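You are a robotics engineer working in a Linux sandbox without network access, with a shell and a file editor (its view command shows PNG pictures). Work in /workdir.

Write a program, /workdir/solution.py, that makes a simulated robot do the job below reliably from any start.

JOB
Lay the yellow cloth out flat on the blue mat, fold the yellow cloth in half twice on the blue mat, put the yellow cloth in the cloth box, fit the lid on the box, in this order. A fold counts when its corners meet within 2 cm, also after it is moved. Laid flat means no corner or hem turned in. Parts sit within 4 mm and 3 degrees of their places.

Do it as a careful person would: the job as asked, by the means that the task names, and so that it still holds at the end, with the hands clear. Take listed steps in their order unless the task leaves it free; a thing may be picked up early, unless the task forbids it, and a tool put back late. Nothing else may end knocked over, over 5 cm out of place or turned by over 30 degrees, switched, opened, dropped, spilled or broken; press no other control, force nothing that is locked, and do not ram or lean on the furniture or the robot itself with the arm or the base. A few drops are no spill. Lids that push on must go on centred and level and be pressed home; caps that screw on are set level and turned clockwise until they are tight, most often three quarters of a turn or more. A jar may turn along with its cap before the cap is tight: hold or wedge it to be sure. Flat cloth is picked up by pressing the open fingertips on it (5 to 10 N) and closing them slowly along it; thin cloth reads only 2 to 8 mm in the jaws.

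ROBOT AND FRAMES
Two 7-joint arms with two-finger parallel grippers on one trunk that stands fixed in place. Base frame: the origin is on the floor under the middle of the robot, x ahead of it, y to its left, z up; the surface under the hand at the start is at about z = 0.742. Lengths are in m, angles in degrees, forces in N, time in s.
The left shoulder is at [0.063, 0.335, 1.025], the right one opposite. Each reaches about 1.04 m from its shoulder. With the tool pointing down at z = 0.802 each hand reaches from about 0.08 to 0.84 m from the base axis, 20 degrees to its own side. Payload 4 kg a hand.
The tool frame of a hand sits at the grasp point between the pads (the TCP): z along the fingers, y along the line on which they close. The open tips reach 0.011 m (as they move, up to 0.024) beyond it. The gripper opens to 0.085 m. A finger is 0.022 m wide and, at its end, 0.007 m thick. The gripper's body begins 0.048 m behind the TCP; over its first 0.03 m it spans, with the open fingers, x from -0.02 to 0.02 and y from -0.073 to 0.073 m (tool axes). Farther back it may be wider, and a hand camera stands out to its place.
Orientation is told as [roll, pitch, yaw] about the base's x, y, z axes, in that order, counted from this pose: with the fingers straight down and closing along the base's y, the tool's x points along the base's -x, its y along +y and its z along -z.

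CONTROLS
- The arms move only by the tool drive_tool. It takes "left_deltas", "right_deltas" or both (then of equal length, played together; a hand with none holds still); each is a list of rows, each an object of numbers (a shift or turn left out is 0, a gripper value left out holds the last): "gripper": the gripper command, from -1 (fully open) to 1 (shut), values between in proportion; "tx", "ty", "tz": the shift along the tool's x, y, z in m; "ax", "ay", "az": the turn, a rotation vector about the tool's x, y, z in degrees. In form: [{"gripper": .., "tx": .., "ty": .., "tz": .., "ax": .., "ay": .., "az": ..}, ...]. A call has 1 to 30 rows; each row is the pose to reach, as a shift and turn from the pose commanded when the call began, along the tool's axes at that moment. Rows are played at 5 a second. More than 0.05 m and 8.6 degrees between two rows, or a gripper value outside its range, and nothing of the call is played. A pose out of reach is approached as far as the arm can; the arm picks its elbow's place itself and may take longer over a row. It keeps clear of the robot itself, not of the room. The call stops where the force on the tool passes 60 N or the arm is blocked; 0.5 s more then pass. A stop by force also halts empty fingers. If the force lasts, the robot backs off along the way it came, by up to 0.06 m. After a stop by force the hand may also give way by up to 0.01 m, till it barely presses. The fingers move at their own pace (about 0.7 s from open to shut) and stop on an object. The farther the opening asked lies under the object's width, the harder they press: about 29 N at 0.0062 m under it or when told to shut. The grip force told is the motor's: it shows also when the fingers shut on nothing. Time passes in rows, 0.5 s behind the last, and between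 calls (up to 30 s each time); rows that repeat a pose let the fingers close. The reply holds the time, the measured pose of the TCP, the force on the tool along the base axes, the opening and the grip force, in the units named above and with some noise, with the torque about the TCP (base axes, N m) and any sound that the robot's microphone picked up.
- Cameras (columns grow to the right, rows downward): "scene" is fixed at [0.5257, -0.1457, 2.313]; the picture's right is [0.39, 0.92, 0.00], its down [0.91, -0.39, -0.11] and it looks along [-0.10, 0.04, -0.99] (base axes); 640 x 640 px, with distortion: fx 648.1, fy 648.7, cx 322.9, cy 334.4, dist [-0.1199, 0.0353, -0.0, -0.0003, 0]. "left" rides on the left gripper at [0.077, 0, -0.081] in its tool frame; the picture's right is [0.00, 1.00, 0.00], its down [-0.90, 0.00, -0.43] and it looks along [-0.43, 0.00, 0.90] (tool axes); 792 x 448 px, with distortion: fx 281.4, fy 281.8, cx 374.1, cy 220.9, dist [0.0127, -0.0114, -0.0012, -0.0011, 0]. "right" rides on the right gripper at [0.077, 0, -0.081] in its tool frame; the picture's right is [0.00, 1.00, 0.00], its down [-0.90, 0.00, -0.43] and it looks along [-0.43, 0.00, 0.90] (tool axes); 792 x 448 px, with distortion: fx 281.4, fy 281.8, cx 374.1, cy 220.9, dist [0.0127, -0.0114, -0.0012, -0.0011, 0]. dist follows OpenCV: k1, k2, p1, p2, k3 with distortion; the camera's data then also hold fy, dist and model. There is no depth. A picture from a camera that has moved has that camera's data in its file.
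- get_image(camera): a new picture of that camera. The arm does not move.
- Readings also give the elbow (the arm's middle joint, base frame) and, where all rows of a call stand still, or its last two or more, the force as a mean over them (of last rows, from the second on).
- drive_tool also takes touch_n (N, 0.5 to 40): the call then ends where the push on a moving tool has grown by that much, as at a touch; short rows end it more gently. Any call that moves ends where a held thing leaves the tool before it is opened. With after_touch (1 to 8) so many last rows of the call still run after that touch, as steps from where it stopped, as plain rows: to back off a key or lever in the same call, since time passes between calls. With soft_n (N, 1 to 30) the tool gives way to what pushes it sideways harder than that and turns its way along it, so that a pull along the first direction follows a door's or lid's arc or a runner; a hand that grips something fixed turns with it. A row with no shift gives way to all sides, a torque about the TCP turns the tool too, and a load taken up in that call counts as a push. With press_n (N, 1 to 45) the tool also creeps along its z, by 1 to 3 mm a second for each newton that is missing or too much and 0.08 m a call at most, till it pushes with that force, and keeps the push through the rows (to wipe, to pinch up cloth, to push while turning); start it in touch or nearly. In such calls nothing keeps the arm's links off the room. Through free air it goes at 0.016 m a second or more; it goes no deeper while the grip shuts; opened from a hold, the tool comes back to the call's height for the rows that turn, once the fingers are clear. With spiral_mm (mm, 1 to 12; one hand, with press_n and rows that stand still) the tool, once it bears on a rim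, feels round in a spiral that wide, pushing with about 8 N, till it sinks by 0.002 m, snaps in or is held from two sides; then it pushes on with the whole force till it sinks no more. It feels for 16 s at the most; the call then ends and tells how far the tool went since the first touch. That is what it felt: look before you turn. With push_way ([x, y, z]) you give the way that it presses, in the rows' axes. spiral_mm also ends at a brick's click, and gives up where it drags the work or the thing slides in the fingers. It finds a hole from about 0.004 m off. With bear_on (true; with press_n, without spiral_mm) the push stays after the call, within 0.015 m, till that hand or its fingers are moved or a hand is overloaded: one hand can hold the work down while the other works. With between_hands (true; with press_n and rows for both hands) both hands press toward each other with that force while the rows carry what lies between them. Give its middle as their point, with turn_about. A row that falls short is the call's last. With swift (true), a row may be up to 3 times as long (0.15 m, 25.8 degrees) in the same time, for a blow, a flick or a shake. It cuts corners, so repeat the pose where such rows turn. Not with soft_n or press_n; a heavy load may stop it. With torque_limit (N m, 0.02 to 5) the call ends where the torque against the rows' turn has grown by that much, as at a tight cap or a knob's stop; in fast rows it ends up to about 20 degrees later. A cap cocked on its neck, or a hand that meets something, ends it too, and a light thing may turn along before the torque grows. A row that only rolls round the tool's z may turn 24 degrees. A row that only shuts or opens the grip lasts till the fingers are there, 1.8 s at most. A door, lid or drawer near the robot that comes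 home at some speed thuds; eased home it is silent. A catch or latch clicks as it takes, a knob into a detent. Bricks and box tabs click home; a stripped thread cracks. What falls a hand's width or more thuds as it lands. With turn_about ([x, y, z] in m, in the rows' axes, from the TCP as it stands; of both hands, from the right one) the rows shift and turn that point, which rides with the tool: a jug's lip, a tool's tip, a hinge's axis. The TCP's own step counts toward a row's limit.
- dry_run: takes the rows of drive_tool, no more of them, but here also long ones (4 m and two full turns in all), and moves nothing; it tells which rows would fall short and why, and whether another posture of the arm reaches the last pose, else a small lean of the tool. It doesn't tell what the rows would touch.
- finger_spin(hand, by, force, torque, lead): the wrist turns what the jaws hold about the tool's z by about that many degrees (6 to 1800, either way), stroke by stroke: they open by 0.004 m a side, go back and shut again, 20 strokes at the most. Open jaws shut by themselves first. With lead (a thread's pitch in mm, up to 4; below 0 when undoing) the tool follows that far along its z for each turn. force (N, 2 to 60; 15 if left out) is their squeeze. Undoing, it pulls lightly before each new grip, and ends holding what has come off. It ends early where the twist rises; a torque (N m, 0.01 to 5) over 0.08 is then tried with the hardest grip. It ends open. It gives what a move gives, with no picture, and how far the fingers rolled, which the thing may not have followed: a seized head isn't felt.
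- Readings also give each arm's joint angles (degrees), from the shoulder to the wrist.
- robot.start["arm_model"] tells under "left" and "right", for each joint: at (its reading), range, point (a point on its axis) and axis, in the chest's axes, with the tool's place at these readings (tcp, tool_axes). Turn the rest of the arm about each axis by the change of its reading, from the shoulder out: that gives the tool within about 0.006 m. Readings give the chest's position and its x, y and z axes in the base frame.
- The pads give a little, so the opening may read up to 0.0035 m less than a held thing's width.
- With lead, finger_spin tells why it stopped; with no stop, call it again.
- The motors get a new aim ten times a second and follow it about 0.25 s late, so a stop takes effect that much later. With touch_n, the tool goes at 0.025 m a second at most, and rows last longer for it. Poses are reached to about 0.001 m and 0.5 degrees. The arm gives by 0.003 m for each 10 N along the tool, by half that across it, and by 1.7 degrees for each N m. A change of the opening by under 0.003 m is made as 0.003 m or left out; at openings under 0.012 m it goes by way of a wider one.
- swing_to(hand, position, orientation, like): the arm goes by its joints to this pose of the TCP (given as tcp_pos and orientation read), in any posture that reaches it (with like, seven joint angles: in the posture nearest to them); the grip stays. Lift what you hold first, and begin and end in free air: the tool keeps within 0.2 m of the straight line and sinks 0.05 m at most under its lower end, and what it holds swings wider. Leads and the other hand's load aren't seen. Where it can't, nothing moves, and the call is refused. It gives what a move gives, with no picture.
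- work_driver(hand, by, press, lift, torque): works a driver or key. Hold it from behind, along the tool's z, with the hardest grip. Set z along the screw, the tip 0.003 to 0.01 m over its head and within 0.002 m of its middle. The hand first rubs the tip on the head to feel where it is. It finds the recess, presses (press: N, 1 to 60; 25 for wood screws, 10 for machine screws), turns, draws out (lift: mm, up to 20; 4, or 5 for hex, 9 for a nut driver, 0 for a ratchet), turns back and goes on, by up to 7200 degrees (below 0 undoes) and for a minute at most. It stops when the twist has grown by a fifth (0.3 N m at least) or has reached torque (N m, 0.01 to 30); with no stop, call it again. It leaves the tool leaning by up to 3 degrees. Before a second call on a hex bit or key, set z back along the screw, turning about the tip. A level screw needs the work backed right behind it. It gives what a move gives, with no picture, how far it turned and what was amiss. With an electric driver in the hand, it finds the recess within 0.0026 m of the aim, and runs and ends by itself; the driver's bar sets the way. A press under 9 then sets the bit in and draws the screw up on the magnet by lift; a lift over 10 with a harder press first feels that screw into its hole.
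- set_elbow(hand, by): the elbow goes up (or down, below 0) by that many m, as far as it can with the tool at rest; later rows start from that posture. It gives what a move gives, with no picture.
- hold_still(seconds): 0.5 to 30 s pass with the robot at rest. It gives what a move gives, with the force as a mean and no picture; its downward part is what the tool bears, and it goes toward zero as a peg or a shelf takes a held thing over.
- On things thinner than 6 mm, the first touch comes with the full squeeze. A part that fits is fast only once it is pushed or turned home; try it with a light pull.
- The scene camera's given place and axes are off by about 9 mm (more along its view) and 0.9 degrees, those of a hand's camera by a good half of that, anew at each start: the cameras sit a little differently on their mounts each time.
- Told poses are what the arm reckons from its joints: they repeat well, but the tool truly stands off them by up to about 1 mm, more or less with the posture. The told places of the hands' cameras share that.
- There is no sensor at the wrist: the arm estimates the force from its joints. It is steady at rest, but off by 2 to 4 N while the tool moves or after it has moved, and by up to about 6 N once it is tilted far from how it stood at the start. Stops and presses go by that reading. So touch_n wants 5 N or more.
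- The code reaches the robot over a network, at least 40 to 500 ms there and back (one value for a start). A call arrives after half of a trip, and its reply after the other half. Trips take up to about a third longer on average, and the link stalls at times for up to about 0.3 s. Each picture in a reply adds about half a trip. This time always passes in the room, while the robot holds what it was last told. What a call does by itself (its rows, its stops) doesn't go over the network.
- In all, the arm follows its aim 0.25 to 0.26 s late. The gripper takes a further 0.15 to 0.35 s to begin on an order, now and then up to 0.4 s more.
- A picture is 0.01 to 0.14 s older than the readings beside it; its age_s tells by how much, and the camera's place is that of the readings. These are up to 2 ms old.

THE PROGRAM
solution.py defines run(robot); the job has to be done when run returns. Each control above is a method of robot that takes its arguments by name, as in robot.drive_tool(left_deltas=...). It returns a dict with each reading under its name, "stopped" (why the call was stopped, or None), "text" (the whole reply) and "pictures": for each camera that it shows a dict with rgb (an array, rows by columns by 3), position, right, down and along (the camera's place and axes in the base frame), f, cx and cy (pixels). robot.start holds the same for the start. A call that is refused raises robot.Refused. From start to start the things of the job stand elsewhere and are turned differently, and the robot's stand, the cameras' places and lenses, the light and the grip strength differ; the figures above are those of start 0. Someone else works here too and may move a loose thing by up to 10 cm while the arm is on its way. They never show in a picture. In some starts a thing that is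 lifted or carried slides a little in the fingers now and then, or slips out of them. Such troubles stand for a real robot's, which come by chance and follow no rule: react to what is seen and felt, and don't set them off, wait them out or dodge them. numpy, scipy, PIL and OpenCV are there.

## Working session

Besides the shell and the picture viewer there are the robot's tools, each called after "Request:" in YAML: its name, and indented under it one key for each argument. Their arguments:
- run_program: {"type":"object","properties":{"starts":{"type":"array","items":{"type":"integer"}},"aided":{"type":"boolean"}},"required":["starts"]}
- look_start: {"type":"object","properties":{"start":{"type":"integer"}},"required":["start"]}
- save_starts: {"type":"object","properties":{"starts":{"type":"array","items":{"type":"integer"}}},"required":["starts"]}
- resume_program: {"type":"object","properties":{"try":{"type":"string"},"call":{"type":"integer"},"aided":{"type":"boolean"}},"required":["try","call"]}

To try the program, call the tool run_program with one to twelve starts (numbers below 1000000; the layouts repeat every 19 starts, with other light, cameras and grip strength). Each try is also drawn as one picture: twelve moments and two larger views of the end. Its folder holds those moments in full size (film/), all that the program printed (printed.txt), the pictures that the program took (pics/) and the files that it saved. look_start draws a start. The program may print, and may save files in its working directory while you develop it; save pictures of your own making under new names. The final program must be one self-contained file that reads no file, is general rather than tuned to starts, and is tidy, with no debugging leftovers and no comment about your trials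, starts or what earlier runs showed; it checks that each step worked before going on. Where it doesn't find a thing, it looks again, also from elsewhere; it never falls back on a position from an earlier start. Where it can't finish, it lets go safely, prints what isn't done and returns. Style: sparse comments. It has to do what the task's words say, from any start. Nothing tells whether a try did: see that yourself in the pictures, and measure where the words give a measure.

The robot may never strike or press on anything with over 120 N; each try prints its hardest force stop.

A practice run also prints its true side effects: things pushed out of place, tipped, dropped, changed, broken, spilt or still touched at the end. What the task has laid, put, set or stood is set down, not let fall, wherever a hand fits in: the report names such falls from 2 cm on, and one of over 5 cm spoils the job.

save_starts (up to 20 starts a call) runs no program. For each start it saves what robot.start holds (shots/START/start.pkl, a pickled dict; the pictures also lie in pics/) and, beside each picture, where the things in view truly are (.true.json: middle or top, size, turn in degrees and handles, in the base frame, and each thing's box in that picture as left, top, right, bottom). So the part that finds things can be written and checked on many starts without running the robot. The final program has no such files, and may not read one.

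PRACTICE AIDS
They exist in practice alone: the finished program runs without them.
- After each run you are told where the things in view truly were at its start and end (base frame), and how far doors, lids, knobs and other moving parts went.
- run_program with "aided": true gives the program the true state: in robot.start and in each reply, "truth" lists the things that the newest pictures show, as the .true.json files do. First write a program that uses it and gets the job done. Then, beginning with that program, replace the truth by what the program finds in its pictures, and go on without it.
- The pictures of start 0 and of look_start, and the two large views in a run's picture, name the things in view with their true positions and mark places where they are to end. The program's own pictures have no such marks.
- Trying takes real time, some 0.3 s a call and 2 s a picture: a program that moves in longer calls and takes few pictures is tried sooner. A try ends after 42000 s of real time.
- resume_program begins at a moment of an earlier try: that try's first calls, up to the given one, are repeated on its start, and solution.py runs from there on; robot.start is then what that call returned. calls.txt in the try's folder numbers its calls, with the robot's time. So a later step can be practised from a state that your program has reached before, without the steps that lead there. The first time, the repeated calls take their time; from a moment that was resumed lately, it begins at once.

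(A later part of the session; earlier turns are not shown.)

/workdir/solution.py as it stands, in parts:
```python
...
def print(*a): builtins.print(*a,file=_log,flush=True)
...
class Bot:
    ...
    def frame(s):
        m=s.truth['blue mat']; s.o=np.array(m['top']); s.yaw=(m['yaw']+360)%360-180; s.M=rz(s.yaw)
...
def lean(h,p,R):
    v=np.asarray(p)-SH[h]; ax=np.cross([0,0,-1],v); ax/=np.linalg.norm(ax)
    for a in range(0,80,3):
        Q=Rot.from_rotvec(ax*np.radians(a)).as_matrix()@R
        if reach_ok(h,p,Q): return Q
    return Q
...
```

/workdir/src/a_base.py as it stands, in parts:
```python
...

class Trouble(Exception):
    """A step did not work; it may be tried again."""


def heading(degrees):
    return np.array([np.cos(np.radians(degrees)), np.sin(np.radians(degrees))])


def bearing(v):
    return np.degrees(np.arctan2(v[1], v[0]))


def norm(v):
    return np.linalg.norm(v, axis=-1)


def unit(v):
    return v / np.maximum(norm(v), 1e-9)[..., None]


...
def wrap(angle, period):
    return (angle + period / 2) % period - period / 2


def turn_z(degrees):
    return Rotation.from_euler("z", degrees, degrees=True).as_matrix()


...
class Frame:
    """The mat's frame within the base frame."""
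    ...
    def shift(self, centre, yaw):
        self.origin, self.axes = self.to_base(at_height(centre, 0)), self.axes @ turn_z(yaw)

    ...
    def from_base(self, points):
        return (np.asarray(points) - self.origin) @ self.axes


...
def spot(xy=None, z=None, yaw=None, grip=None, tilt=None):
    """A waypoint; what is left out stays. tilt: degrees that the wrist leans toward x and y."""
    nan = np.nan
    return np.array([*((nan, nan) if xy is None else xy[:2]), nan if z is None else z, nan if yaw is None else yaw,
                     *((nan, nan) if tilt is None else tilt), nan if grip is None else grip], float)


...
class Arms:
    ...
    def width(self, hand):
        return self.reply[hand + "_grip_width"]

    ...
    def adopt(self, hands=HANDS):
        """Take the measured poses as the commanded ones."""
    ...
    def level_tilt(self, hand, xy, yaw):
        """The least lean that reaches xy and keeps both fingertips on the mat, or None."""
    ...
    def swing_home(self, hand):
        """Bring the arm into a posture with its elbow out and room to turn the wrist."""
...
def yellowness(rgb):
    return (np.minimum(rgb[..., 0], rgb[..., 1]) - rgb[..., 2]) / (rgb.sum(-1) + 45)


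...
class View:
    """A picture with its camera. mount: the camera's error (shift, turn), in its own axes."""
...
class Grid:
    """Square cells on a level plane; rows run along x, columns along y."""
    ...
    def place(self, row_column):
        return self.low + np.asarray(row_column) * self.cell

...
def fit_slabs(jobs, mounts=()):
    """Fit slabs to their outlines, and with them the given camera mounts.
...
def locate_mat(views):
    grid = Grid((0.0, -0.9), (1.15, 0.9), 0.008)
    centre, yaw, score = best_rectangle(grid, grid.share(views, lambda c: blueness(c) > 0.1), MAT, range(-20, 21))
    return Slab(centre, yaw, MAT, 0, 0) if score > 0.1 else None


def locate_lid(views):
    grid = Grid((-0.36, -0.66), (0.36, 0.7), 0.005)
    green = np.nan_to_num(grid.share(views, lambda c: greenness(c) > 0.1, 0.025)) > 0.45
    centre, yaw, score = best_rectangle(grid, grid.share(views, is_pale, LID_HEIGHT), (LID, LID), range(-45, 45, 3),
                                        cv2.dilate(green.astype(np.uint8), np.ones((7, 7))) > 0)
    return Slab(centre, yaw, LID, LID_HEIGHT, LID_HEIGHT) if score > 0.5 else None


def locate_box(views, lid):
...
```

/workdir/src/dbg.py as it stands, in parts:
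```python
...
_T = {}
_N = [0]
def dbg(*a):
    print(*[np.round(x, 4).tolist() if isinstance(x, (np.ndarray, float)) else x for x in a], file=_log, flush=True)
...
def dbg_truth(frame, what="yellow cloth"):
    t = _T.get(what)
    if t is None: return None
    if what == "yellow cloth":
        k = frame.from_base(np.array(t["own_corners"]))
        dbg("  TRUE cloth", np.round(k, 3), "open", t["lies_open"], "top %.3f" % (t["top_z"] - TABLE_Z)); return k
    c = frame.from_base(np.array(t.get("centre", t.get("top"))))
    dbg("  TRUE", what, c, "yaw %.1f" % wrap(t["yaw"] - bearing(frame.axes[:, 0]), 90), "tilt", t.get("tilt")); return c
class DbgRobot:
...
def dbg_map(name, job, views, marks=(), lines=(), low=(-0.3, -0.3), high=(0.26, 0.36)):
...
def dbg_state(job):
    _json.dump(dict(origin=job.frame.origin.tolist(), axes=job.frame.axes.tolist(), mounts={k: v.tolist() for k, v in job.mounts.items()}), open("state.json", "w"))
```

View /tmp/a.png

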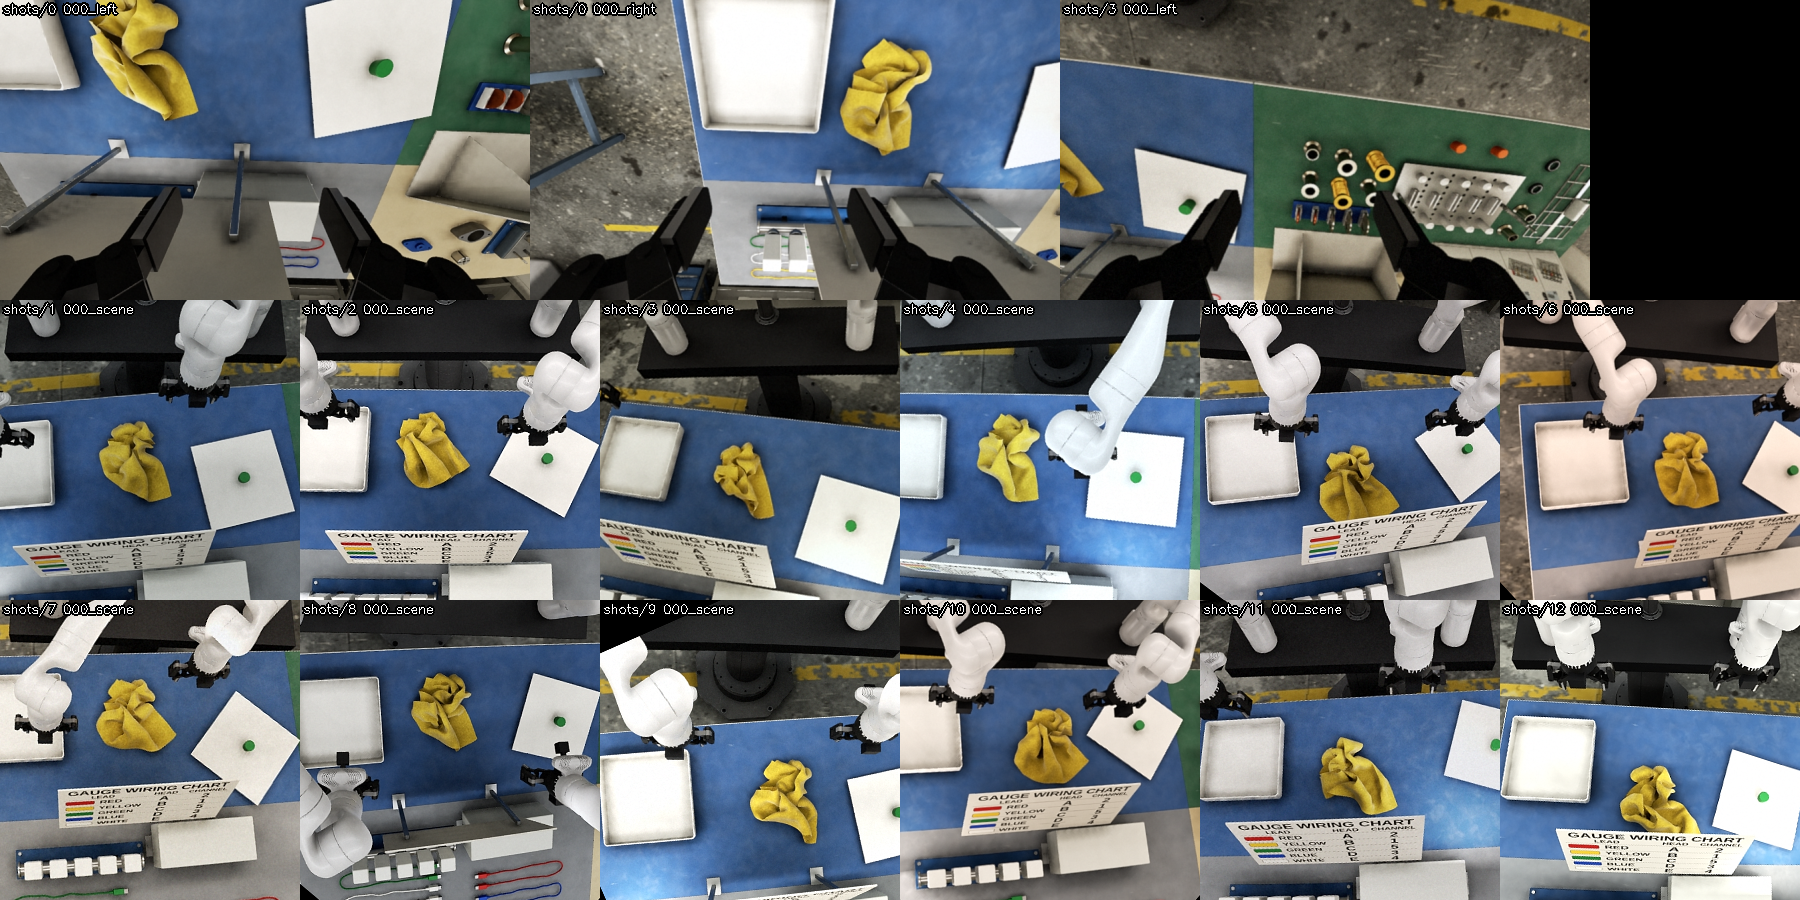

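```bash
cd /workdir && cat > src/b_shape.py <<'EOF'


def is_yellow(rgb):
    return yellowness(rgb) > 0.08


class Corner:
    """A tip of the outline: its place, the way into the cloth, and how square it is."""

    def __init__(self, xy, inward, score):
        self.xy, self.inward, self.score = xy, inward, score


class Shape:
    """The cloth's outline on the mat."""

    def __init__(self, views, z=0.002):
        self.views = views
        self.grid = Grid((-MAT[0] / 2 - 0.004, -0.56), (0.28, 0.52), 0.002)
        share = self.grid.share(views, is_yellow, z)
        mask = cv2.morphologyEx((np.nan_to_num(share) > 0.99).astype(np.uint8), cv2.MORPH_CLOSE, np.ones((3, 3)))
        contours = cv2.findContours(mask, cv2.RETR_EXTERNAL, cv2.CHAIN_APPROX_NONE)[0]
        contour = max(contours, key=cv2.contourArea, default=None)
        if contour is None or cv2.contourArea(contour) * self.grid.cell ** 2 < 0.002:
            raise Trouble("the cloth is not in sight")
        self.mask = cv2.drawContours(np.zeros_like(mask), [contour], 0, 1, -1).astype(np.float32)
        self.outline = self.grid.place(contour[:, 0, ::-1])
        self.cover = self.mask.sum() * self.grid.cell ** 2 / CLOTH ** 2
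        self.centre = self.grid.xy[self.mask > 0].mean(0)
        self.unseen = np.isnan(share).astype(np.float32)

    def sample(self, layer, points):
        cells = ((points - self.grid.low) / self.grid.cell)[..., ::-1].astype(np.float32)
        return cv2.remap(layer, cells.reshape(len(cells), -1, 2), None, cv2.INTER_LINEAR).reshape(cells.shape[:-1])

    def corners(self, radius=0.06):
        """The tips of the outline, the squarest first."""
        angles = np.arange(0, 360, 4)
        fan = heading(angles).T[:, None] * np.linspace(0.012, radius, 8)[:, None]
        cover = self.sample(self.mask, self.outline[:, None, None] + fan).mean(-1)
        off = abs(wrap(angles[:, None] - angles, 360))
        wedge, flanks = off < 45, (off > 45) & (off < 90)
        score = cover @ (wedge / wedge.sum(0) - 1.0 * (off > 45) / flanks.sum(0))
        best = score.max(1)
        found = []
        for i in np.argsort(-best):
            if best[i] > 0.3 and all(norm(self.outline[i] - c.xy) > 0.05 for c in found):
                found.append(Corner(self.outline[i], unit(cover[i] @ heading(angles).T), float(best[i])))
        return found
EOF
cat > src/c_job.py <<'EOF'


# ---------------------------------------------------------------- the job

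LID_PARK = np.array([-0.08, 0.41])
KNOB_GRIP = 0.017


class Job:
    def __init__(self, robot):
        self.robot, self.frame = robot, Frame()
        self.arms = Arms(robot, self.frame)
        self.mounts = {camera: np.zeros(6) for camera in ("scene",) + HANDS}
        self.lid = self.box = None

    def look(self, camera):
        self.arms.reply = self.robot.get_image(camera=camera)
        return View(self.arms.reply["pictures"][camera], self.frame, self.mounts[camera], camera if camera in HANDS else None)

    def bearing_from_shoulder(self, hand, xy):
        return bearing(xy - self.frame.from_base(self.arms.shoulder[hand])[:2])

    def easy_yaw(self, hand, xy, spare=25):
        """A yaw near zero that the wrist takes over xy."""
        side = SIDE[hand]
        return side * max(0.0, side * self.bearing_from_shoulder(hand, xy) + spare)

    def move(self, step=0.045, **paths):
        self.arms.move(paths, step)

    # ------------------------------------------------------------ getting ready

    def get_ready(self):
        arms = self.arms
        try:
            self.move(**{h: spot(arms.shoulder[h][:2] + [0.32, -0.02 * SIDE[h]], 0.31, grip=OPEN) for h in HANDS})
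        except Trouble:
            pass
        for hand in HANDS:
            arms.swing_home(hand)
        self.find_mat()
        self.find_box_and_lid()
        self.calibrate()

    def find_mat(self):
        views = [self.look(h) for h in HANDS]
        mat = locate_mat(views + [self.look("scene")])
        if mat is None:
            raise Trouble("the mat is not in sight")
        dbg("mat coarse", mat.centre, mat.yaw)  #DBG
        mat = locate_mat(views) or mat
        dbg("mat coarse2", mat.centre, mat.yaw)  #DBG
        quality = fit_slabs([(mat, views, blueness, 0.08)])
        dbg("mat", mat.centre, mat.yaw, quality, _T.get("blue mat"))  #DBG
        self.frame.shift(mat.centre, mat.yaw)
        self.arms.adopt()

    def find_box_and_lid(self):
        self.move(**{h: spot((-0.06, 0.3 * SIDE[h]), 0.33, self.easy_yaw(h, np.array([-0.06, 0.3 * SIDE[h]])), OPEN, (0, 0)) for h in HANDS})
        views = [self.look(h) for h in HANDS]
        self.lid = locate_lid(views)
        self.box = self.lid and locate_box(views, self.lid)
        if not self.box:
            raise Trouble("the box or its lid is not in sight")

    def calibrate(self):
        """Measure how the hand cameras sit, on the lid and on the box."""
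        slabs = {"left": self.lid, "right": self.box}
        views = {h: [] for h in HANDS}
        for turn, z in ((175, 0.27), (100, 0.22), (25, 0.27)):
            self.move(**{h: spot(s.centre, z, self.easy_yaw(h, s.centre, turn)) for h, s in slabs.items()})
            for h in HANDS:
                views[h].append(self.look(h))
        for h, slab in slabs.items():
            quality = fit_slabs([(slab, views[h], whiteness, 0.15)], [self.mounts[h]])
            dbg("calib", h, quality, self.mounts[h], slab.centre, slab.yaw, slab.size)  #DBG
        dbg_truth(self.frame, "box lid"); dbg_truth(self.frame, "cloth box"); dbg_state(self)  #DBG

    # ------------------------------------------------------------ the lid

    def stance(self, hand, xy, yaws):
        """Of these yaws, the first that reaches xy with the least lean, and that lean."""
        side, toward = SIDE[hand], self.bearing_from_shoulder(hand, xy)
        options = [(yaw, self.arms.level_tilt(hand, xy, yaw)) for yaw in yaws if 12 < side * (yaw - toward) < 290]
        options = [option for option in options if option[1] is not None]
        return min(options, key=lambda option: round(norm(option[1]) / 8), default=None)

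    def carry_lid(self, hand, xy, yaw):
        """Take the lid by its knob and set it down on the mat at xy."""
        arms, lid = self.arms, self.lid
        turn = wrap(yaw - lid.yaw, 90)
        side, toward = SIDE[hand], self.bearing_from_shoulder(hand, lid.centre)
        start, tilt = self.stance(hand, lid.centre, [toward + side * 75, toward + side * 180])
        self.move(**{hand: [spot(lid.centre, 0.1, start, 0.07, tilt), spot(z=KNOB_GRIP)]})
        self.move(**{hand: spot(grip=0)})
        dbg("knob", arms.width(hand))  #DBG
        self.move(0.01, **{hand: spot(z=KNOB_GRIP + 0.012)})
        self.move(0.025, **{hand: spot(xy, yaw=start + turn, tilt=turn_z(turn)[:2, :2] @ tilt)})
        self.move(0.005, **{hand: spot(z=KNOB_GRIP)})
        self.move(**{hand: [spot(grip=0.07)] * 2 + [spot(z=0.1)]})
        lid.centre, lid.yaw = xy, yaw

    # ------------------------------------------------------------ the cloth

    def survey(self):
        self.move(**{h: [spot(z=max(0.15, self.arms.at[h][2]), grip=OPEN),
                         spot((-0.07, 0.03 + 0.15 * SIDE[h]), 0.33, self.easy_yaw(h, np.array([-0.07, 0.03 + 0.15 * SIDE[h]]), 15), OPEN, (0, 0))] for h in HANDS})
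        shape = Shape([self.look(h) for h in HANDS])
        dbg_shape(self, shape, "survey")  #DBG
        return shape
EOF
cat >> src/dbg.py <<'EOF'
def dbg_shape(job, shape, name, marks=None):
    cs = shape.corners()
    dbg(f"[{_N[0]}]", name, "cover %.3f" % shape.cover, "corners", [(np.round(c.xy, 3).tolist(), round(bearing(c.inward)), round(c.score, 2)) for c in cs])
    dbg_truth(job.frame)
    dbg_map(name, job, shape.views, marks if marks is not None else [c.xy for c in cs], [shape.outline])
EOF
cat > build.py <<'EOF'
import sys, re, glob
final = '--final' in sys.argv
mains = [a for a in sys.argv[1:] if not a.startswith('--')]
parts = sorted(glob.glob('/workdir/src/[a-z]_*.py'))
if mains: parts = [p for p in parts if not p.endswith('z_run.py')] + mains
text = ''.join(open(p).read() for p in parts)
if final:
    text = ''.join(l for l in text.splitlines(True) if '#DBG' not in l)
else:
    text = text.replace('\nclass Trouble(', open('/workdir/src/dbg.py').read() + '\nclass Trouble(', 1)
compile(text, 'solution.py', 'exec')
open('/workdir/solution.py', 'w').write(text)
print(len(text.splitlines()), 'lines')
EOF
cat > dev/x1.py <<'EOF'

def run(robot):
    robot = DbgRobot(robot); job = Job(robot)
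    try:
        job.get_ready()
        job.carry_lid("left", LID_PARK, 0)
        job.survey()
        dbg_truth(job.frame, "box lid")
    except Exception:
        dbg(_tb.format_exc()); print(_tb.format_exc()[-600:])
EOF
python3 build.py dev/x1.py
```

```text
656 lines
```

Request:
run_program:
  starts: [0,1,2,3,4,5,6,7,8,9,10,11]
  aided: true

```text
start 0: the program ran to its end; ended at 23 s after 6 calls; force stops 0; side effects: none; picture: runs/009_start0/film.png
truly, at the start (base frame, m): yellow cloth middle [0.453, -0.203, 0.761], its own corners [[0.423, -0.176, 0.743], [0.344, -0.227, 0.75], [0.434, -0.273, 0.743], [0.575, -0.105, 0.743]], 25% lying open; blue mat top [0.453, -0.121, 0.742], turned 178.0 degrees; cloth box top [0.396, -0.464, 0.746], turned -92.0 degrees; box lid middle [0.485, 0.258, 0.761], turned -78.0 degrees; cloth box middle [0.396, -0.464, 0.764], turned -92.0 degrees
truly, at the end (base frame, m): yellow cloth middle [0.453, -0.203, 0.761], its own corners [[0.423, -0.176, 0.743], [0.344, -0.227, 0.75], [0.434, -0.273, 0.743], [0.575, -0.105, 0.743]], 25% lying open; blue mat top [0.453, -0.121, 0.742], turned 178.0 degrees; cloth box top [0.396, -0.464, 0.746], turned -92.0 degrees; box lid middle [0.485, 0.258, 0.761], turned -78.0 degrees; cloth box middle [0.396, -0.464, 0.764], turned -92.0 degrees; flanged steel tube middle [0.437, 0.53, 0.77], turned -92.0 degrees; short steel stub middle [0.357, 0.528, 0.758], turned -92.0 degrees; small copper blank middle [0.54, 0.509, 0.77], turned -2.0 degrees; small copper blank middle [0.541, 0.553, 0.77], turned -2.0 degrees; flanged steel tube middle [0.369, 0.603, 0.77], turned -92.0 degrees; bronze bellows middle [0.449, 0.605, 0.777], turned -92.0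 degrees; large steel blank middle [0.543, 0.597, 0.777], turned -2.0 degrees
"solution.py", line 651, in run
    job.get_ready()
    ~~~~~~~~~~~~~^^
  File "solution.py", line 577, in get_ready
    self.find_mat()
    ~~~~~~~~~~~~~^^
  File "solution.py", line 592, in find_mat
    self.arms.adopt()
    ~~~~~~~~~~~~~~~^^
  File "solution.py", line 170, in adopt
    self.aim[h] = self.measured(h)
                  ~~~~~~~~~~~~~^^^
  File "solution.py", line 154, in measured
    turn = Rotation.from_euler("xyz", self.reply[hand + "_orientation"], degrees=True).as_matrix()
                                      ~~~~~~~~~~^^^^^^^^^^^^^^^^^^^^^^^
KeyError: 'left_orientation'

start 1: the program ran to its end; ended at 11 s after 6 calls; force stops 0; side effects: none; picture: runs/009_start1/film.png
truly, at the start (base frame, m): yellow cloth middle [0.502, -0.035, 0.761], its own corners [[0.467, -0.006, 0.743], [0.407, -0.074, 0.745], [0.493, -0.112, 0.743], [0.623, 0.081, 0.743]], 27% lying open; blue mat top [0.556, -0.048, 0.742], turned -174.0 degrees; cloth box top [0.543, -0.396, 0.746], turned -84.0 degrees; box lid middle [0.572, 0.291, 0.761], turned 13.0 degrees; cloth box middle [0.543, -0.396, 0.764], turned -84.0 degrees
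truly, at the end (base frame, m): yellow cloth middle [0.502, -0.035, 0.761], its own corners [[0.467, -0.006, 0.743], [0.407, -0.074, 0.745], [0.493, -0.112, 0.743], [0.623, 0.081, 0.743]], 27% lying open; blue mat top [0.556, -0.048, 0.742], turned -174.0 degrees; cloth box top [0.543, -0.396, 0.746], turned -84.0 degrees; box lid middle [0.572, 0.291, 0.761], turned 13.0 degrees; cloth box middle [0.543, -0.396, 0.764], turned -84.0 degrees; short steel stub middle [0.377, 0.583, 0.758], turned -84.0 degrees; flanged steel tube middle [0.456, 0.596, 0.77], turned -84.0 degrees; small copper blank middle [0.561, 0.588, 0.77], turned 6.0 degrees
"solution.py", line 651, in run
    job.get_ready()
    ~~~~~~~~~~~~~^^
  File "solution.py", line 577, in get_ready
    self.find_mat()
    ~~~~~~~~~~~~~^^
  File "solution.py", line 592, in find_mat
    self.arms.adopt()
    ~~~~~~~~~~~~~~~^^
  File "solution.py", line 170, in adopt
    self.aim[h] = self.measured(h)
                  ~~~~~~~~~~~~~^^^
  File "solution.py", line 154, in measured
    turn = Rotation.from_euler("xyz", self.reply[hand + "_orientation"], degrees=True).as_matrix()
                                      ~~~~~~~~~~^^^^^^^^^^^^^^^^^^^^^^^
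KeyError: 'left_orientation'

start 2: the program ran to its end; ended at 7 s after 6 calls; force stops 0; side effects: none; picture: runs/009_start2/film.png
truly, at the start (base frame, m): yellow cloth middle [0.472, -0.063, 0.759], its own corners [[0.447, -0.051, 0.743], [0.395, -0.132, 0.749], [0.512, -0.124, 0.743], [0.536, 0.07, 0.743]], 26% lying open; blue mat top [0.538, -0.014, 0.742], turned 179.0 degrees; cloth box top [0.487, -0.358, 0.746], turned -91.0 degrees; box lid middle [0.523, 0.3, 0.761], turned -30.0 degrees; cloth box middle [0.487, -0.358, 0.764], turned -91.0 degrees
truly, at the end (base frame, m): yellow cloth middle [0.472, -0.063, 0.759], its own corners [[0.447, -0.051, 0.743], [0.395, -0.132, 0.749], [0.512, -0.124, 0.743], [0.536, 0.07, 0.743]], 26% lying open; blue mat top [0.538, -0.014, 0.742], turned 179.0 degrees; cloth box top [0.487, -0.358, 0.746], turned -91.0 degrees; box lid middle [0.523, 0.3, 0.761], turned -30.0 degrees; cloth box middle [0.487, -0.358, 0.764], turned -91.0 degrees; short steel stub middle [0.431, 0.634, 0.758], turned -91.0 degrees
"solution.py", line 651, in run
    job.get_ready()
    ~~~~~~~~~~~~~^^
  File "solution.py", line 577, in get_ready
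    self.find_mat()
    ~~~~~~~~~~~~~^^
  File "solution.py", line 592, in find_mat
    self.arms.adopt()
    ~~~~~~~~~~~~~~~^^
  File "solution.py", line 170, in adopt
    self.aim[h] = self.measured(h)
                  ~~~~~~~~~~~~~^^^
  File "solution.py", line 154, in measured
    turn = Rotation.from_euler("xyz", self.reply[hand + "_orientation"], degrees=True).as_matrix()
                                      ~~~~~~~~~~^^^^^^^^^^^^^^^^^^^^^^^
KeyError: 'left_orientation'

start 3: the program ran to its end; ended at 35 s after 6 calls; force stops 0; side effects: none; picture: runs/009_start3/film.png
truly, at the start (base frame, m): yellow cloth middle [0.557, -0.044, 0.762], its own corners [[0.52, -0.025, 0.743], [0.468, -0.076, 0.762], [0.552, -0.115, 0.748], [0.678, 0.067, 0.744]], 22% lying open; blue mat top [0.593, -0.047, 0.742], turned 173.0 degrees; cloth box top [0.505, -0.383, 0.746], turned -97.0 degrees; box lid middle [0.71, 0.291, 0.761], turned 74.0 degrees; cloth box middle [0.505, -0.383, 0.764], turned -97.0 degrees; short steel stub middle [0.555, 0.608, 0.758], turned -97.0 degrees; flanged steel tube middle [0.574, 0.682, 0.77], turned -97.0 degrees; flanged steel tube middle [0.635, 0.604, 0.77], turned -97.0 degrees; bronze bellows middle [0.578, 0.757, 0.777], turned -97.0 degrees; bronze bellows middle [0.654, 0.677, 0.777], turned -97.0 degrees; flanged steel tube middle [0.658, 0.752, 0.77], turned -97.0 degrees; small copper blank middle [0.736, 0.573, 0.77], turned -7.0 degrees; small copper blank middle [0.741, 0.617, 0.77], turned -7.0 degrees; large steel blank middle [0.746, 0.661, 0.777], turned -7.0 degrees; large steel blank middle [0.752, 0.704, 0.777], turned -7.0 degrees; blank holder middle [0.748, 0.661, 0.754], turned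 -97.0 degrees
truly, at the end (base frame, m): yellow cloth middle [0.557, -0.044, 0.762], its own corners [[0.52, -0.025, 0.743], [0.468, -0.076, 0.762], [0.552, -0.115, 0.748], [0.678, 0.067, 0.744]], 22% lying open; blue mat top [0.593, -0.047, 0.742], turned 173.0 degrees; cloth box top [0.505, -0.383, 0.746], turned -97.0 degrees; box lid middle [0.71, 0.291, 0.761], turned 74.0 degrees; cloth box middle [0.505, -0.383, 0.764], turned -97.0 degrees
"solution.py", line 651, in run
    job.get_ready()
    ~~~~~~~~~~~~~^^
  File "solution.py", line 577, in get_ready
    self.find_mat()
    ~~~~~~~~~~~~~^^
  File "solution.py", line 592, in find_mat
    self.arms.adopt()
    ~~~~~~~~~~~~~~~^^
  File "solution.py", line 170, in adopt
    self.aim[h] = self.measured(h)
                  ~~~~~~~~~~~~~^^^
  File "solution.py", line 154, in measured
    turn = Rotation.from_euler("xyz", self.reply[hand + "_orientation"], degrees=True).as_matrix()
                                      ~~~~~~~~~~^^^^^^^^^^^^^^^^^^^^^^^
KeyError: 'left_orientation'

start 4: the program ran to its end; ended at 22 s after 6 calls; force stops 0; side effects: none; picture: runs/009_start4/film.png
truly, at the start (base frame, m): yellow cloth middle [0.494, -0.106, 0.762], its own corners [[0.462, -0.06, 0.744], [0.386, -0.131, 0.75], [0.467, -0.173, 0.743], [0.639, -0.023, 0.743]], 27% lying open; blue mat top [0.572, -0.089, 0.742], turned 177.0 degrees; cloth box top [0.509, -0.431, 0.746], turned -93.0 degrees; box lid middle [0.579, 0.255, 0.761], turned 173.0 degrees; cloth box middle [0.509, -0.431, 0.764], turned -93.0 degrees
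truly, at the end (base frame, m): yellow cloth middle [0.494, -0.106, 0.762], its own corners [[0.462, -0.06, 0.744], [0.386, -0.131, 0.75], [0.467, -0.173, 0.743], [0.639, -0.023, 0.743]], 27% lying open; blue mat top [0.572, -0.089, 0.742], turned 177.0 degrees; cloth box top [0.509, -0.431, 0.746], turned -93.0 degrees; box lid middle [0.579, 0.255, 0.761], turned 173.0 degrees; cloth box middle [0.509, -0.431, 0.764], turned -93.0 degrees; short steel stub middle [0.487, 0.561, 0.758], turned -93.0 degrees; flanged steel tube middle [0.567, 0.563, 0.77], turned -93.0 degrees
"solution.py", line 651, in run
    job.get_ready()
    ~~~~~~~~~~~~~^^
  File "solution.py", line 577, in get_ready
    self.find_mat()
    ~~~~~~~~~~~~~^^
  File "solution.py", line 592, in find_mat
    self.arms.adopt()
    ~~~~~~~~~~~~~~~^^
  File "solution.py", line 170, in adopt
    self.aim[h] = self.measured(h)
                  ~~~~~~~~~~~~~^^^
  File "solution.py", line 154, in measured
    turn = Rotation.from_euler("xyz", self.reply[hand + "_orientation"], degrees=True).as_matrix()
                                      ~~~~~~~~~~^^^^^^^^^^^^^^^^^^^^^^^
KeyError: 'left_orientation'

start 5: the program ran to its end; ended at 7 s after 6 calls; force stops 0; side effects: none; picture: runs/009_start5/film.png
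truly, at the start (base frame, m): yellow cloth middle [0.586, 0.03, 0.761], its own corners [[0.542, 0.056, 0.743], [0.5, -0.036, 0.754], [0.602, -0.052, 0.743], [0.661, 0.177, 0.743]], 33% lying open; blue mat top [0.526, 0.081, 0.742], turned -173.0 degrees; cloth box top [0.521, -0.266, 0.746], turned -83.0 degrees; box lid middle [0.477, 0.416, 0.761], turned -56.0 degrees; cloth box middle [0.521, -0.266, 0.764], turned -83.0 degrees
truly, at the end (base frame, m): yellow cloth middle [0.586, 0.03, 0.761], its own corners [[0.542, 0.056, 0.743], [0.5, -0.036, 0.754], [0.602, -0.052, 0.743], [0.661, 0.177, 0.743]], 33% lying open; blue mat top [0.526, 0.081, 0.742], turned -173.0 degrees; cloth box top [0.521, -0.266, 0.746], turned -83.0 degrees; box lid middle [0.477, 0.416, 0.761], turned -56.0 degrees; cloth box middle [0.521, -0.266, 0.764], turned -83.0 degrees
"solution.py", line 651, in run
    job.get_ready()
    ~~~~~~~~~~~~~^^
  File "solution.py", line 577, in get_ready
    self.find_mat()
    ~~~~~~~~~~~~~^^
  File "solution.py", line 592, in find_mat
    self.arms.adopt()
    ~~~~~~~~~~~~~~~^^
  File "solution.py", line 170, in adopt
    self.aim[h] = self.measured(h)
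                  ~~~~~~~~~~~~~^^^
  File "solution.py", line 154, in measured
    turn = Rotation.from_euler("xyz", self.reply[hand + "_orientation"], degrees=True).as_matrix()
                                      ~~~~~~~~~~^^^^^^^^^^^^^^^^^^^^^^^
KeyError: 'left_orientation'

start 6: the program ran to its end; ended at 8 s after 6 calls; force stops 0; side effects: none; picture: runs/009_start6/film.png
truly, at the start (base frame, m): yellow cloth middle [0.549, 0.107, 0.761], its own corners [[0.512, 0.133, 0.742], [0.448, 0.062, 0.752], [0.546, 0.023, 0.743], [0.656, 0.195, 0.743]], 29% lying open; blue mat top [0.567, 0.136, 0.742], turned -173.0 degrees; cloth box top [0.56, -0.212, 0.746], turned -83.0 degrees; box lid middle [0.563, 0.466, 0.761], turned 149.0 degrees; cloth box middle [0.56, -0.212, 0.764], turned -83.0 degrees
truly, at the end (base frame, m): yellow cloth middle [0.549, 0.107, 0.761], its own corners [[0.512, 0.133, 0.742], [0.448, 0.062, 0.752], [0.546, 0.023, 0.743], [0.656, 0.195, 0.743]], 29% lying open; blue mat top [0.567, 0.136, 0.742], turned -173.0 degrees; cloth box top [0.56, -0.212, 0.746], turned -83.0 degrees; box lid middle [0.563, 0.466, 0.761], turned 149.0 degrees; cloth box middle [0.56, -0.212, 0.764], turned -83.0 degrees
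"solution.py", line 651, in run
    job.get_ready()
    ~~~~~~~~~~~~~^^
  File "solution.py", line 577, in get_ready
    self.find_mat()
    ~~~~~~~~~~~~~^^
  File "solution.py", line 592, in find_mat
    self.arms.adopt()
    ~~~~~~~~~~~~~~~^^
  File "solution.py", line 170, in adopt
    self.aim[h] = self.measured(h)
                  ~~~~~~~~~~~~~^^^
  File "solution.py", line 154, in measured
    turn = Rotation.from_euler("xyz", self.reply[hand + "_orientation"], degrees=True).as_matrix()
                                      ~~~~~~~~~~^^^^^^^^^^^^^^^^^^^^^^^
KeyError: 'left_orientation'

start 7: the program ran to its end; ended at 23 s after 6 calls; force stops 0; side effects: none; picture: runs/009_start7/film.png
truly, at the start (base frame, m): yellow cloth middle [0.402, -0.094, 0.76], its own corners [[0.37, -0.073, 0.743], [0.302, -0.135, 0.757], [0.418, -0.166, 0.743], [0.466, 0.047, 0.743]], 29% lying open; blue mat top [0.456, -0.074, 0.742], turned -177.0 degrees; cloth box top [0.43, -0.42, 0.746], turned -87.0 degrees; box lid middle [0.505, 0.264, 0.761], turned 142.0 degrees; cloth box middle [0.43, -0.42, 0.764], turned -87.0 degrees
truly, at the end (base frame, m): yellow cloth middle [0.402, -0.094, 0.76], its own corners [[0.37, -0.073, 0.743], [0.302, -0.135, 0.757], [0.418, -0.166, 0.743], [0.466, 0.047, 0.743]], 29% lying open; blue mat top [0.456, -0.074, 0.742], turned -177.0 degrees; cloth box top [0.43, -0.42, 0.746], turned -87.0 degrees; box lid middle [0.505, 0.264, 0.761], turned 142.0 degrees; cloth box middle [0.43, -0.42, 0.764], turned -87.0 degrees; flanged steel tube middle [0.381, 0.574, 0.77], turned -87.0 degrees; small copper blank middle [0.486, 0.562, 0.77], turned 3.0 degrees; short steel stub middle [0.302, 0.564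, 0.758], turned -87.0 degrees; small copper blank middle [0.483, 0.606, 0.77], turned 3.0 degrees; bronze bellows middle [0.387, 0.649, 0.777], turned -87.0 degrees; flanged steel tube middle [0.307, 0.64, 0.77], turned -87.0 degrees
"solution.py", line 651, in run
    job.get_ready()
    ~~~~~~~~~~~~~^^
  File "solution.py", line 577, in get_ready
    self.find_mat()
    ~~~~~~~~~~~~~^^
  File "solution.py", line 592, in find_mat
    self.arms.adopt()
    ~~~~~~~~~~~~~~~^^
  File "solution.py", line 170, in adopt
    self.aim[h] = self.measured(h)
                  ~~~~~~~~~~~~~^^^
  File "solution.py", line 154, in measured
    turn = Rotation.from_euler("xyz", self.reply[hand + "_orientation"], degrees=True).as_matrix()
                                      ~~~~~~~~~~^^^^^^^^^^^^^^^^^^^^^^^
KeyError: 'left_orientation'

start 8: the program ran to its end; ended at 8 s after 6 calls; force stops 0; side effects: none; picture: runs/009_start8/film.png
truly, at the start (base frame, m): yellow cloth middle [0.378, -0.008, 0.762], its own corners [[0.351, 0.022, 0.742], [0.291, -0.063, 0.745], [0.365, -0.087, 0.743], [0.484, 0.103, 0.743]], 26% lying open; blue mat top [0.446, 0.025, 0.742], turned -177.0 degrees; cloth box top [0.419, -0.322, 0.746], turned -87.0 degrees; box lid middle [0.429, 0.371, 0.761], turned -14.0 degrees; cloth box middle [0.419, -0.322, 0.764], turned -87.0 degrees
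truly, at the end (base frame, m): yellow cloth middle [0.378, -0.008, 0.762], its own corners [[0.351, 0.022, 0.742], [0.291, -0.063, 0.745], [0.365, -0.087, 0.743], [0.484, 0.103, 0.743]], 26% lying open; blue mat top [0.446, 0.025, 0.742], turned -177.0 degrees; cloth box top [0.419, -0.322, 0.746], turned -87.0 degrees; box lid middle [0.429, 0.371, 0.761], turned -14.0 degrees; cloth box middle [0.419, -0.322, 0.764], turned -87.0 degrees
"solution.py", line 651, in run
    job.get_ready()
    ~~~~~~~~~~~~~^^
  File "solution.py", line 577, in get_ready
    self.find_mat()
    ~~~~~~~~~~~~~^^
  File "solution.py", line 592, in find_mat
    self.arms.adopt()
    ~~~~~~~~~~~~~~~^^
  File "solution.py", line 170, in adopt
    self.aim[h] = self.measured(h)
                  ~~~~~~~~~~~~~^^^
  File "solution.py", line 154, in measured
    turn = Rotation.from_euler("xyz", self.reply[hand + "_orientation"], degrees=True).as_matrix()
                                      ~~~~~~~~~~^^^^^^^^^^^^^^^^^^^^^^^
KeyError: 'left_orientation'

start 9: the program ran to its end; ended at 7 s after 6 calls; force stops 0; side effects: none; picture: runs/009_start9/film.png
truly, at the start (base frame, m): yellow cloth middle [0.618, 0.098, 0.761], its own corners [[0.58, 0.123, 0.743], [0.517, 0.055, 0.752], [0.611, 0.02, 0.743], [0.758, 0.184, 0.743]], 25% lying open; blue mat top [0.644, 0.049, 0.742], turned -175.0 degrees; cloth box top [0.627, -0.298, 0.746], turned -85.0 degrees; box lid middle [0.669, 0.429, 0.761], turned -168.0 degrees; cloth box middle [0.627, -0.298, 0.764], turned -85.0 degrees
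truly, at the end (base frame, m): yellow cloth middle [0.618, 0.098, 0.761], its own corners [[0.58, 0.123, 0.743], [0.517, 0.055, 0.752], [0.611, 0.02, 0.743], [0.758, 0.184, 0.743]], 25% lying open; blue mat top [0.644, 0.049, 0.742], turned -175.0 degrees; cloth box top [0.627, -0.298, 0.746], turned -85.0 degrees; box lid middle [0.669, 0.429, 0.761], turned -168.0 degrees; cloth box middle [0.627, -0.298, 0.764], turned -85.0 degrees
"solution.py", line 651, in run
    job.get_ready()
    ~~~~~~~~~~~~~^^
  File "solution.py", line 577, in get_ready
    self.find_mat()
    ~~~~~~~~~~~~~^^
  File "solution.py", line 592, in find_mat
    self.arms.adopt()
    ~~~~~~~~~~~~~~~^^
  File "solution.py", line 170, in adopt
    self.aim[h] = self.measured(h)
                  ~~~~~~~~~~~~~^^^
  File "solution.py", line 154, in measured
    turn = Rotation.from_euler("xyz", self.reply[hand + "_orientation"], degrees=True).as_matrix()
                                      ~~~~~~~~~~^^^^^^^^^^^^^^^^^^^^^^^
KeyError: 'left_orientation'

start 10: the program ran to its end; ended at 9 s after 6 calls; force stops 0; side effects: none; picture: runs/009_start10/film.png
truly, at the start (base frame, m): yellow cloth middle [0.454, 0.008, 0.759], its own corners [[0.424, 0.048, 0.742], [0.358, -0.033, 0.751], [0.498, -0.059, 0.747], [0.517, 0.138, 0.746]], 31% lying open; blue mat top [0.461, -0.048, 0.742], turned -176.0 degrees; cloth box top [0.436, -0.394, 0.746], turned -86.0 degrees; box lid middle [0.404, 0.31, 0.761], turned -125.0 degrees; cloth box middle [0.436, -0.394, 0.764], turned -86.0 degrees
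truly, at the end (base frame, m): yellow cloth middle [0.454, 0.008, 0.759], its own corners [[0.424, 0.048, 0.742], [0.358, -0.033, 0.751], [0.498, -0.059, 0.747], [0.517, 0.138, 0.746]], 31% lying open; blue mat top [0.461, -0.048, 0.742], turned -176.0 degrees; cloth box top [0.436, -0.394, 0.746], turned -86.0 degrees; box lid middle [0.404, 0.31, 0.761], turned -125.0 degrees; cloth box middle [0.436, -0.394, 0.764], turned -86.0 degrees; flanged steel tube middle [0.384, 0.6, 0.77], turned -86.0 degrees; small copper blank middle [0.488, 0.588, 0.77], turned 4.0 degrees; short steel stub middle [0.304, 0.59, 0.758], turned -86.0 degrees; small copper blank middle [0.486, 0.632, 0.77], turned 4.0 degrees
"solution.py", line 651, in run
    job.get_ready()
    ~~~~~~~~~~~~~^^
  File "solution.py", line 577, in get_ready
    self.find_mat()
    ~~~~~~~~~~~~~^^
  File "solution.py", line 592, in find_mat
    self.arms.adopt()
    ~~~~~~~~~~~~~~~^^
  File "solution.py", line 170, in adopt
    self.aim[h] = self.measured(h)
                  ~~~~~~~~~~~~~^^^
  File "solution.py", line 154, in measured
    turn = Rotation.from_euler("xyz", self.reply[hand + "_orientation"], degrees=True).as_matrix()
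                                      ~~~~~~~~~~^^^^^^^^^^^^^^^^^^^^^^^
KeyError: 'left_orientation'

start 11: the program ran to its end; ended at 7 s after 6 calls; force stops 0; side effects: none; picture: runs/009_start11/film.png
truly, at the start (base frame, m): yellow cloth middle [0.54, -0.019, 0.762], its own corners [[0.499, -0.015, 0.743], [0.465, -0.084, 0.748], [0.551, -0.105, 0.748], [0.639, 0.129, 0.743]], 26% lying open; blue mat top [0.531, -0.002, 0.742], turned -178.0 degrees; cloth box top [0.498, -0.348, 0.746], turned -88.0 degrees; box lid middle [0.465, 0.425, 0.761], turned -106.0 degrees; cloth box middle [0.498, -0.348, 0.764], turned -88.0 degrees
truly, at the end (base frame, m): yellow cloth middle [0.54, -0.019, 0.762], its own corners [[0.499, -0.015, 0.743], [0.465, -0.084, 0.748], [0.551, -0.105, 0.748], [0.639, 0.129, 0.743]], 26% lying open; blue mat top [0.531, -0.002, 0.742], turned -178.0 degrees; cloth box top [0.498, -0.348, 0.746], turned -88.0 degrees; box lid middle [0.465, 0.425, 0.761], turned -106.0 degrees; cloth box middle [0.498, -0.348, 0.764], turned -88.0 degrees; short steel stub middle [0.389, 0.639, 0.758], turned -88.0 degrees
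"solution.py", line 651, in run
    job.get_ready()
    ~~~~~~~~~~~~~^^
  File "solution.py", line 577, in get_ready
    self.find_mat()
    ~~~~~~~~~~~~~^^
  File "solution.py", line 592, in find_mat
    self.arms.adopt()
    ~~~~~~~~~~~~~~~^^
  File "solution.py", line 170, in adopt
    self.aim[h] = self.measured(h)
                  ~~~~~~~~~~~~~^^^
  File "solution.py", line 154, in measured
    turn = Rotation.from_euler("xyz", self.reply[hand + "_orientation"], degrees=True).as_matrix()
                                      ~~~~~~~~~~^^^^^^^^^^^^^^^^^^^^^^^
KeyError: 'left_orientation'
```

```bash
cd /workdir && python3 - <<'EOF'
p='src/c_job.py'; s=open(p).read()
s=s.replace('''        self.arms.reply = self.robot.get_image(camera=camera)
        return View(self.arms.reply["pictures"][camera], self.frame''','''        picture = self.robot.get_image(camera=camera)["pictures"][camera]
        return View(picture, self.frame''')
s=s.replace("[-0.08, 0.41]","[-0.08, 0.43]")
open(p,'w').write(s)
p='dev/x1.py'; s=open(p).read()
s=s.replace("print(_tb.format_exc()[-600:])","print(_tb.format_exc()[-100:])")
open(p,'w').write(s)
EOF
python3 build.py dev/x1.py; grep -h "mat" runs/009_start*/log.txt | grep -v "File\|self" | cut -c1-150; grep -h "#1 " runs/009_start*/log.txt | cut -c1-170
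```

```text
656 lines
mat coarse [0.456, -0.084] -2.0
mat coarse2 [0.456, -0.116] -2.0
mat [0.4531, -0.1177] -1.6517 [0.6226415094339622] {'name': 'blue mat', 'top': [0.453, -0.121, 0.742], 'size': [0.487, 1.02], 'yaw': 178.0}
mat coarse [0.56, -0.068] 5.0
mat coarse2 [0.56, -0.044] 5.0
mat [0.5618, -0.0462] 5.6115 [0.64] {'name': 'blue mat', 'top': [0.556, -0.048, 0.742], 'size': [0.487, 1.02], 'yaw': -174.0}
mat coarse [0.464, -0.044] 4.0
mat coarse2 [0.464, -0.052] 4.0
mat [0.4622, -0.0506] 3.3225 [0.8709677419354839] {'name': 'blue mat', 'top': [0.461, -0.048, 0.742], 'size': [0.487, 1.02], 'yaw': -176.0}
mat coarse [0.544, 0.004] 3.0
mat coarse2 [0.528, -0.004] 2.0
mat [0.5213, -0.0001] 2.9844 [0.72] {'name': 'blue mat', 'top': [0.531, -0.002, 0.742], 'size': [0.487, 1.02], 'yaw': -178.0}
mat coarse [0.536, -0.02] 0.0
mat coarse2 [0.544, -0.012] 0.0
mat [0.5395, -0.014] -0.7581 [0.7692307692307693] {'name': 'blue mat', 'top': [0.538, -0.014, 0.742], 'size': [0.487, 1.02], 'yaw': 179.0}
mat coarse [0.6, -0.044] -8.0
mat coarse2 [0.592, -0.044] -8.0
mat [0.5929, -0.0433] -7.321 [0.8245614035087719] {'name': 'blue mat', 'top': [0.593, -0.047, 0.742], 'size': [0.487, 1.02], 'yaw': 173.0}
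mat coarse [0.576, -0.1] -3.0
mat coarse2 [0.576, -0.092] -4.0
mat [0.5725, -0.0871] -3.2989 [0.9666666666666667] {'name': 'blue mat', 'top': [0.572, -0.089, 0.742], 'size': [0.487, 1.02], 'yaw': 177.0}
mat coarse [0.52, 0.068] 7.0
mat coarse2 [0.52, 0.076] 7.0
mat [0.5181, 0.0748] 6.6991 [0.8363636363636363] {'name': 'blue mat', 'top': [0.526, 0.081, 0.742], 'size': [0.487, 1.02], 'yaw': -173.0}
mat coarse [0.552, 0.148] 6.0
mat coarse2 [0.568, 0.132] 6.0
mat [0.5656, 0.138] 5.7011 [0.6226415094339622] {'name': 'blue mat', 'top': [0.567, 0.136, 0.742], 'size': [0.487, 1.02], 'yaw': -173.0}
mat coarse [0.432, -0.028] 4.0
mat coarse2 [0.448, -0.076] 4.0
mat [0.4559, -0.0719] 2.6456 [0.8103448275862069] {'name': 'blue mat', 'top': [0.456, -0.074, 0.742], 'size': [0.487, 1.02], 'yaw': -177.0}
mat coarse [0.448, 0.02] 3.0
mat coarse2 [0.448, 0.02] 3.0
mat [0.4534, 0.0193] 3.1663 [0.8421052631578947] {'name': 'blue mat', 'top': [0.446, 0.025, 0.742], 'size': [0.487, 1.02], 'yaw': -177.0}
mat coarse [0.648, 0.052] 5.0
mat coarse2 [0.648, 0.044] 5.0
mat [0.6474, 0.0457] 4.6057 [0.7384615384615385] {'name': 'blue mat', 'top': [0.644, 0.049, 0.742], 'size': [0.487, 1.02], 'yaw': -175.0}
    #1 t=3.8 l [0.3825, 0.3145, 0.3095] err 0.0006 yaw 0 F [1.6, -0.6, 0.6] w 0.0853 0.1 q [-28, 3, -33, 98, 2, 79, 175] 
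    #1 t=3.8 r [0.3832, -0.3143, 0.31] err 0.0002 yaw 0 F [-1.1, -2.1, 0.9] w 0.0853 0.0 q [83, 14, 100, 100, -14, 82, -162] 
    #1 t=3.1 l [0.3817, 0.3154, 0.3094] err 0.0006 yaw 0 F [0.3, 0.5, 0.5] w 0.0853 0.0 q [-32, 3, -36, 98, 2, 79, 176] 
    #1 t=3.1 r [0.3766, -0.314, 0.31] err 0.0001 yaw 0 F [0.8, 0.0, -2.4] w 0.0853 0.2 q [-63, 32, -103, 98, 31, 90, 137] 
    #1 t=3.6 l [0.3829, 0.3143, 0.3105] err 0.0009 yaw 0 F [0.8, -0.5, -0.4] w 0.0851 0.1 q [-32, 3, -36, 98, 2, 79, 175] 
    #1 t=3.6 r [0.3765, -0.3141, 0.3099] err 0.0005 yaw -0 F [1.0, 0.3, -0.8] w 0.0851 0.1 q [-67, 23, -95, 98, 23, 84, 149] 
    #1 t=1.9 l [0.3797, 0.3149, 0.3103] err 0.0007 yaw 0 F [0.0, -1.3, -1.6] w 0.0852 0.0 q [-33, 3, -37, 98, 2, 79, 176] 
    #1 t=1.9 r [0.3765, -0.3145, 0.3101] err 0.0005 yaw 0 F [-0.7, 0.8, 1.0] w 0.0852 0.2 q [-65, 27, -99, 98, 27, 87, 144] 
    #1 t=1.6 l [0.3783, 0.3147, 0.3097] err 0.0012 yaw 0 F [-0.3, 1.3, 0.0] w 0.0851 0.1 q [-43, 4, -48, 98, 2, 79, 175] 
    #1 t=1.6 r [0.3765, -0.3147, 0.3102] err 0.0007 yaw 0 F [1.3, 0.1, 0.2] w 0.0851 0.1 q [-63, 32, -103, 98, 31, 90, 138] 
    #1 t=3.8 l [0.3788, 0.3146, 0.3098] err 0.0008 yaw 0 F [0.0, 0.6, 1.1] w 0.0851 0.2 q [74, 33, 113, 101, -30, 93, -138] 
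    #1 t=3.8 r [0.383, -0.3134, 0.3094] err 0.0010 yaw 0 F [-0.1, 0.6, -1.6] w 0.0851 0.0 q [82, 18, 102, 101, -18, 84, -157] 
    #1 t=2.1 l [0.3799, 0.3157, 0.3094] err 0.0010 yaw 0 F [-0.3, 0.4, 0.5] w 0.0853 0.1 q [-28, 3, -31, 99, 1, 79, 176] 
    #1 t=2.1 r [0.3826, -0.3141, 0.3102] err 0.0005 yaw 0 F [1.5, 0.2, 0.6] w 0.0853 0.0 q [85, 11, 97, 100, -11, 81, -166] 
    #1 t=1.6 l [0.3768, 0.3148, 0.3097] err 0.0010 yaw 0 F [1.0, -0.7, -0.1] w 0.0852 0.0 q [-65, 9, -76, 98, 8, 79, 168] 
    #1 t=1.6 r [0.3791, -0.3151, 0.3098] err 0.0004 yaw -0 F [0.3, 0.0, 0.8] w 0.0852 0.1 q [-48, 4, -54, 98, 3, 79, 174] 
    #1 t=2.2 l [0.379, 0.3154, 0.3099] err 0.0004 yaw -0 F [-1.1, -0.8, -0.7] w 0.0853 0.0 q [-35, 3, -40, 98, 2, 79, 176] 
    #1 t=2.2 r [0.38, -0.315, 0.3103] err 0.0006 yaw 0 F [-1.6, 1.7, -0.4] w 0.0853 0.1 q [-36, 3, -40, 98, 2, 79, 175] 
    #1 t=3.8 l [0.3836, 0.3137, 0.31] err 0.0005 yaw 0 F [-1.2, -1.1, -0.2] w 0.0851 0.1 q [-27, 3, -31, 98, 2, 79, 175] 
    #1 t=3.8 r [0.3837, -0.3137, 0.3101] err 0.0004 yaw 0 F [1.0, 0.5, 0.1] w 0.0851 0.1 q [83, 15, 99, 100, -15, 82, -161] 
    #1 t=1.9 l [0.3786, 0.3153, 0.3095] err 0.0006 yaw 0 F [0.1, -0.5, 1.5] w 0.0851 0.1 q [-47, 4, -53, 98, 3, 79, 174] 
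    #1 t=1.9 r [0.3765, -0.3142, 0.3102] err 0.0008 yaw 0 F [0.9, -0.3, 0.1] w 0.0851 0.1 q [-66, 10, -79, 98, 10, 80, 166] 
    #1 t=1.6 l [0.378, 0.3154, 0.3101] err 0.0005 yaw 0 F [1.7, -0.8, -0.7] w 0.0853 0.0 q [-48, 4, -54, 98, 3, 79, 174] 
    #1 t=1.6 r [0.3789, -0.3147, 0.31] err 0.0009 yaw -0 F [0.2, 1.1, 0.4] w 0.0853 0.0 q [-41, 3, -45, 98, 2, 79, 175] 
```

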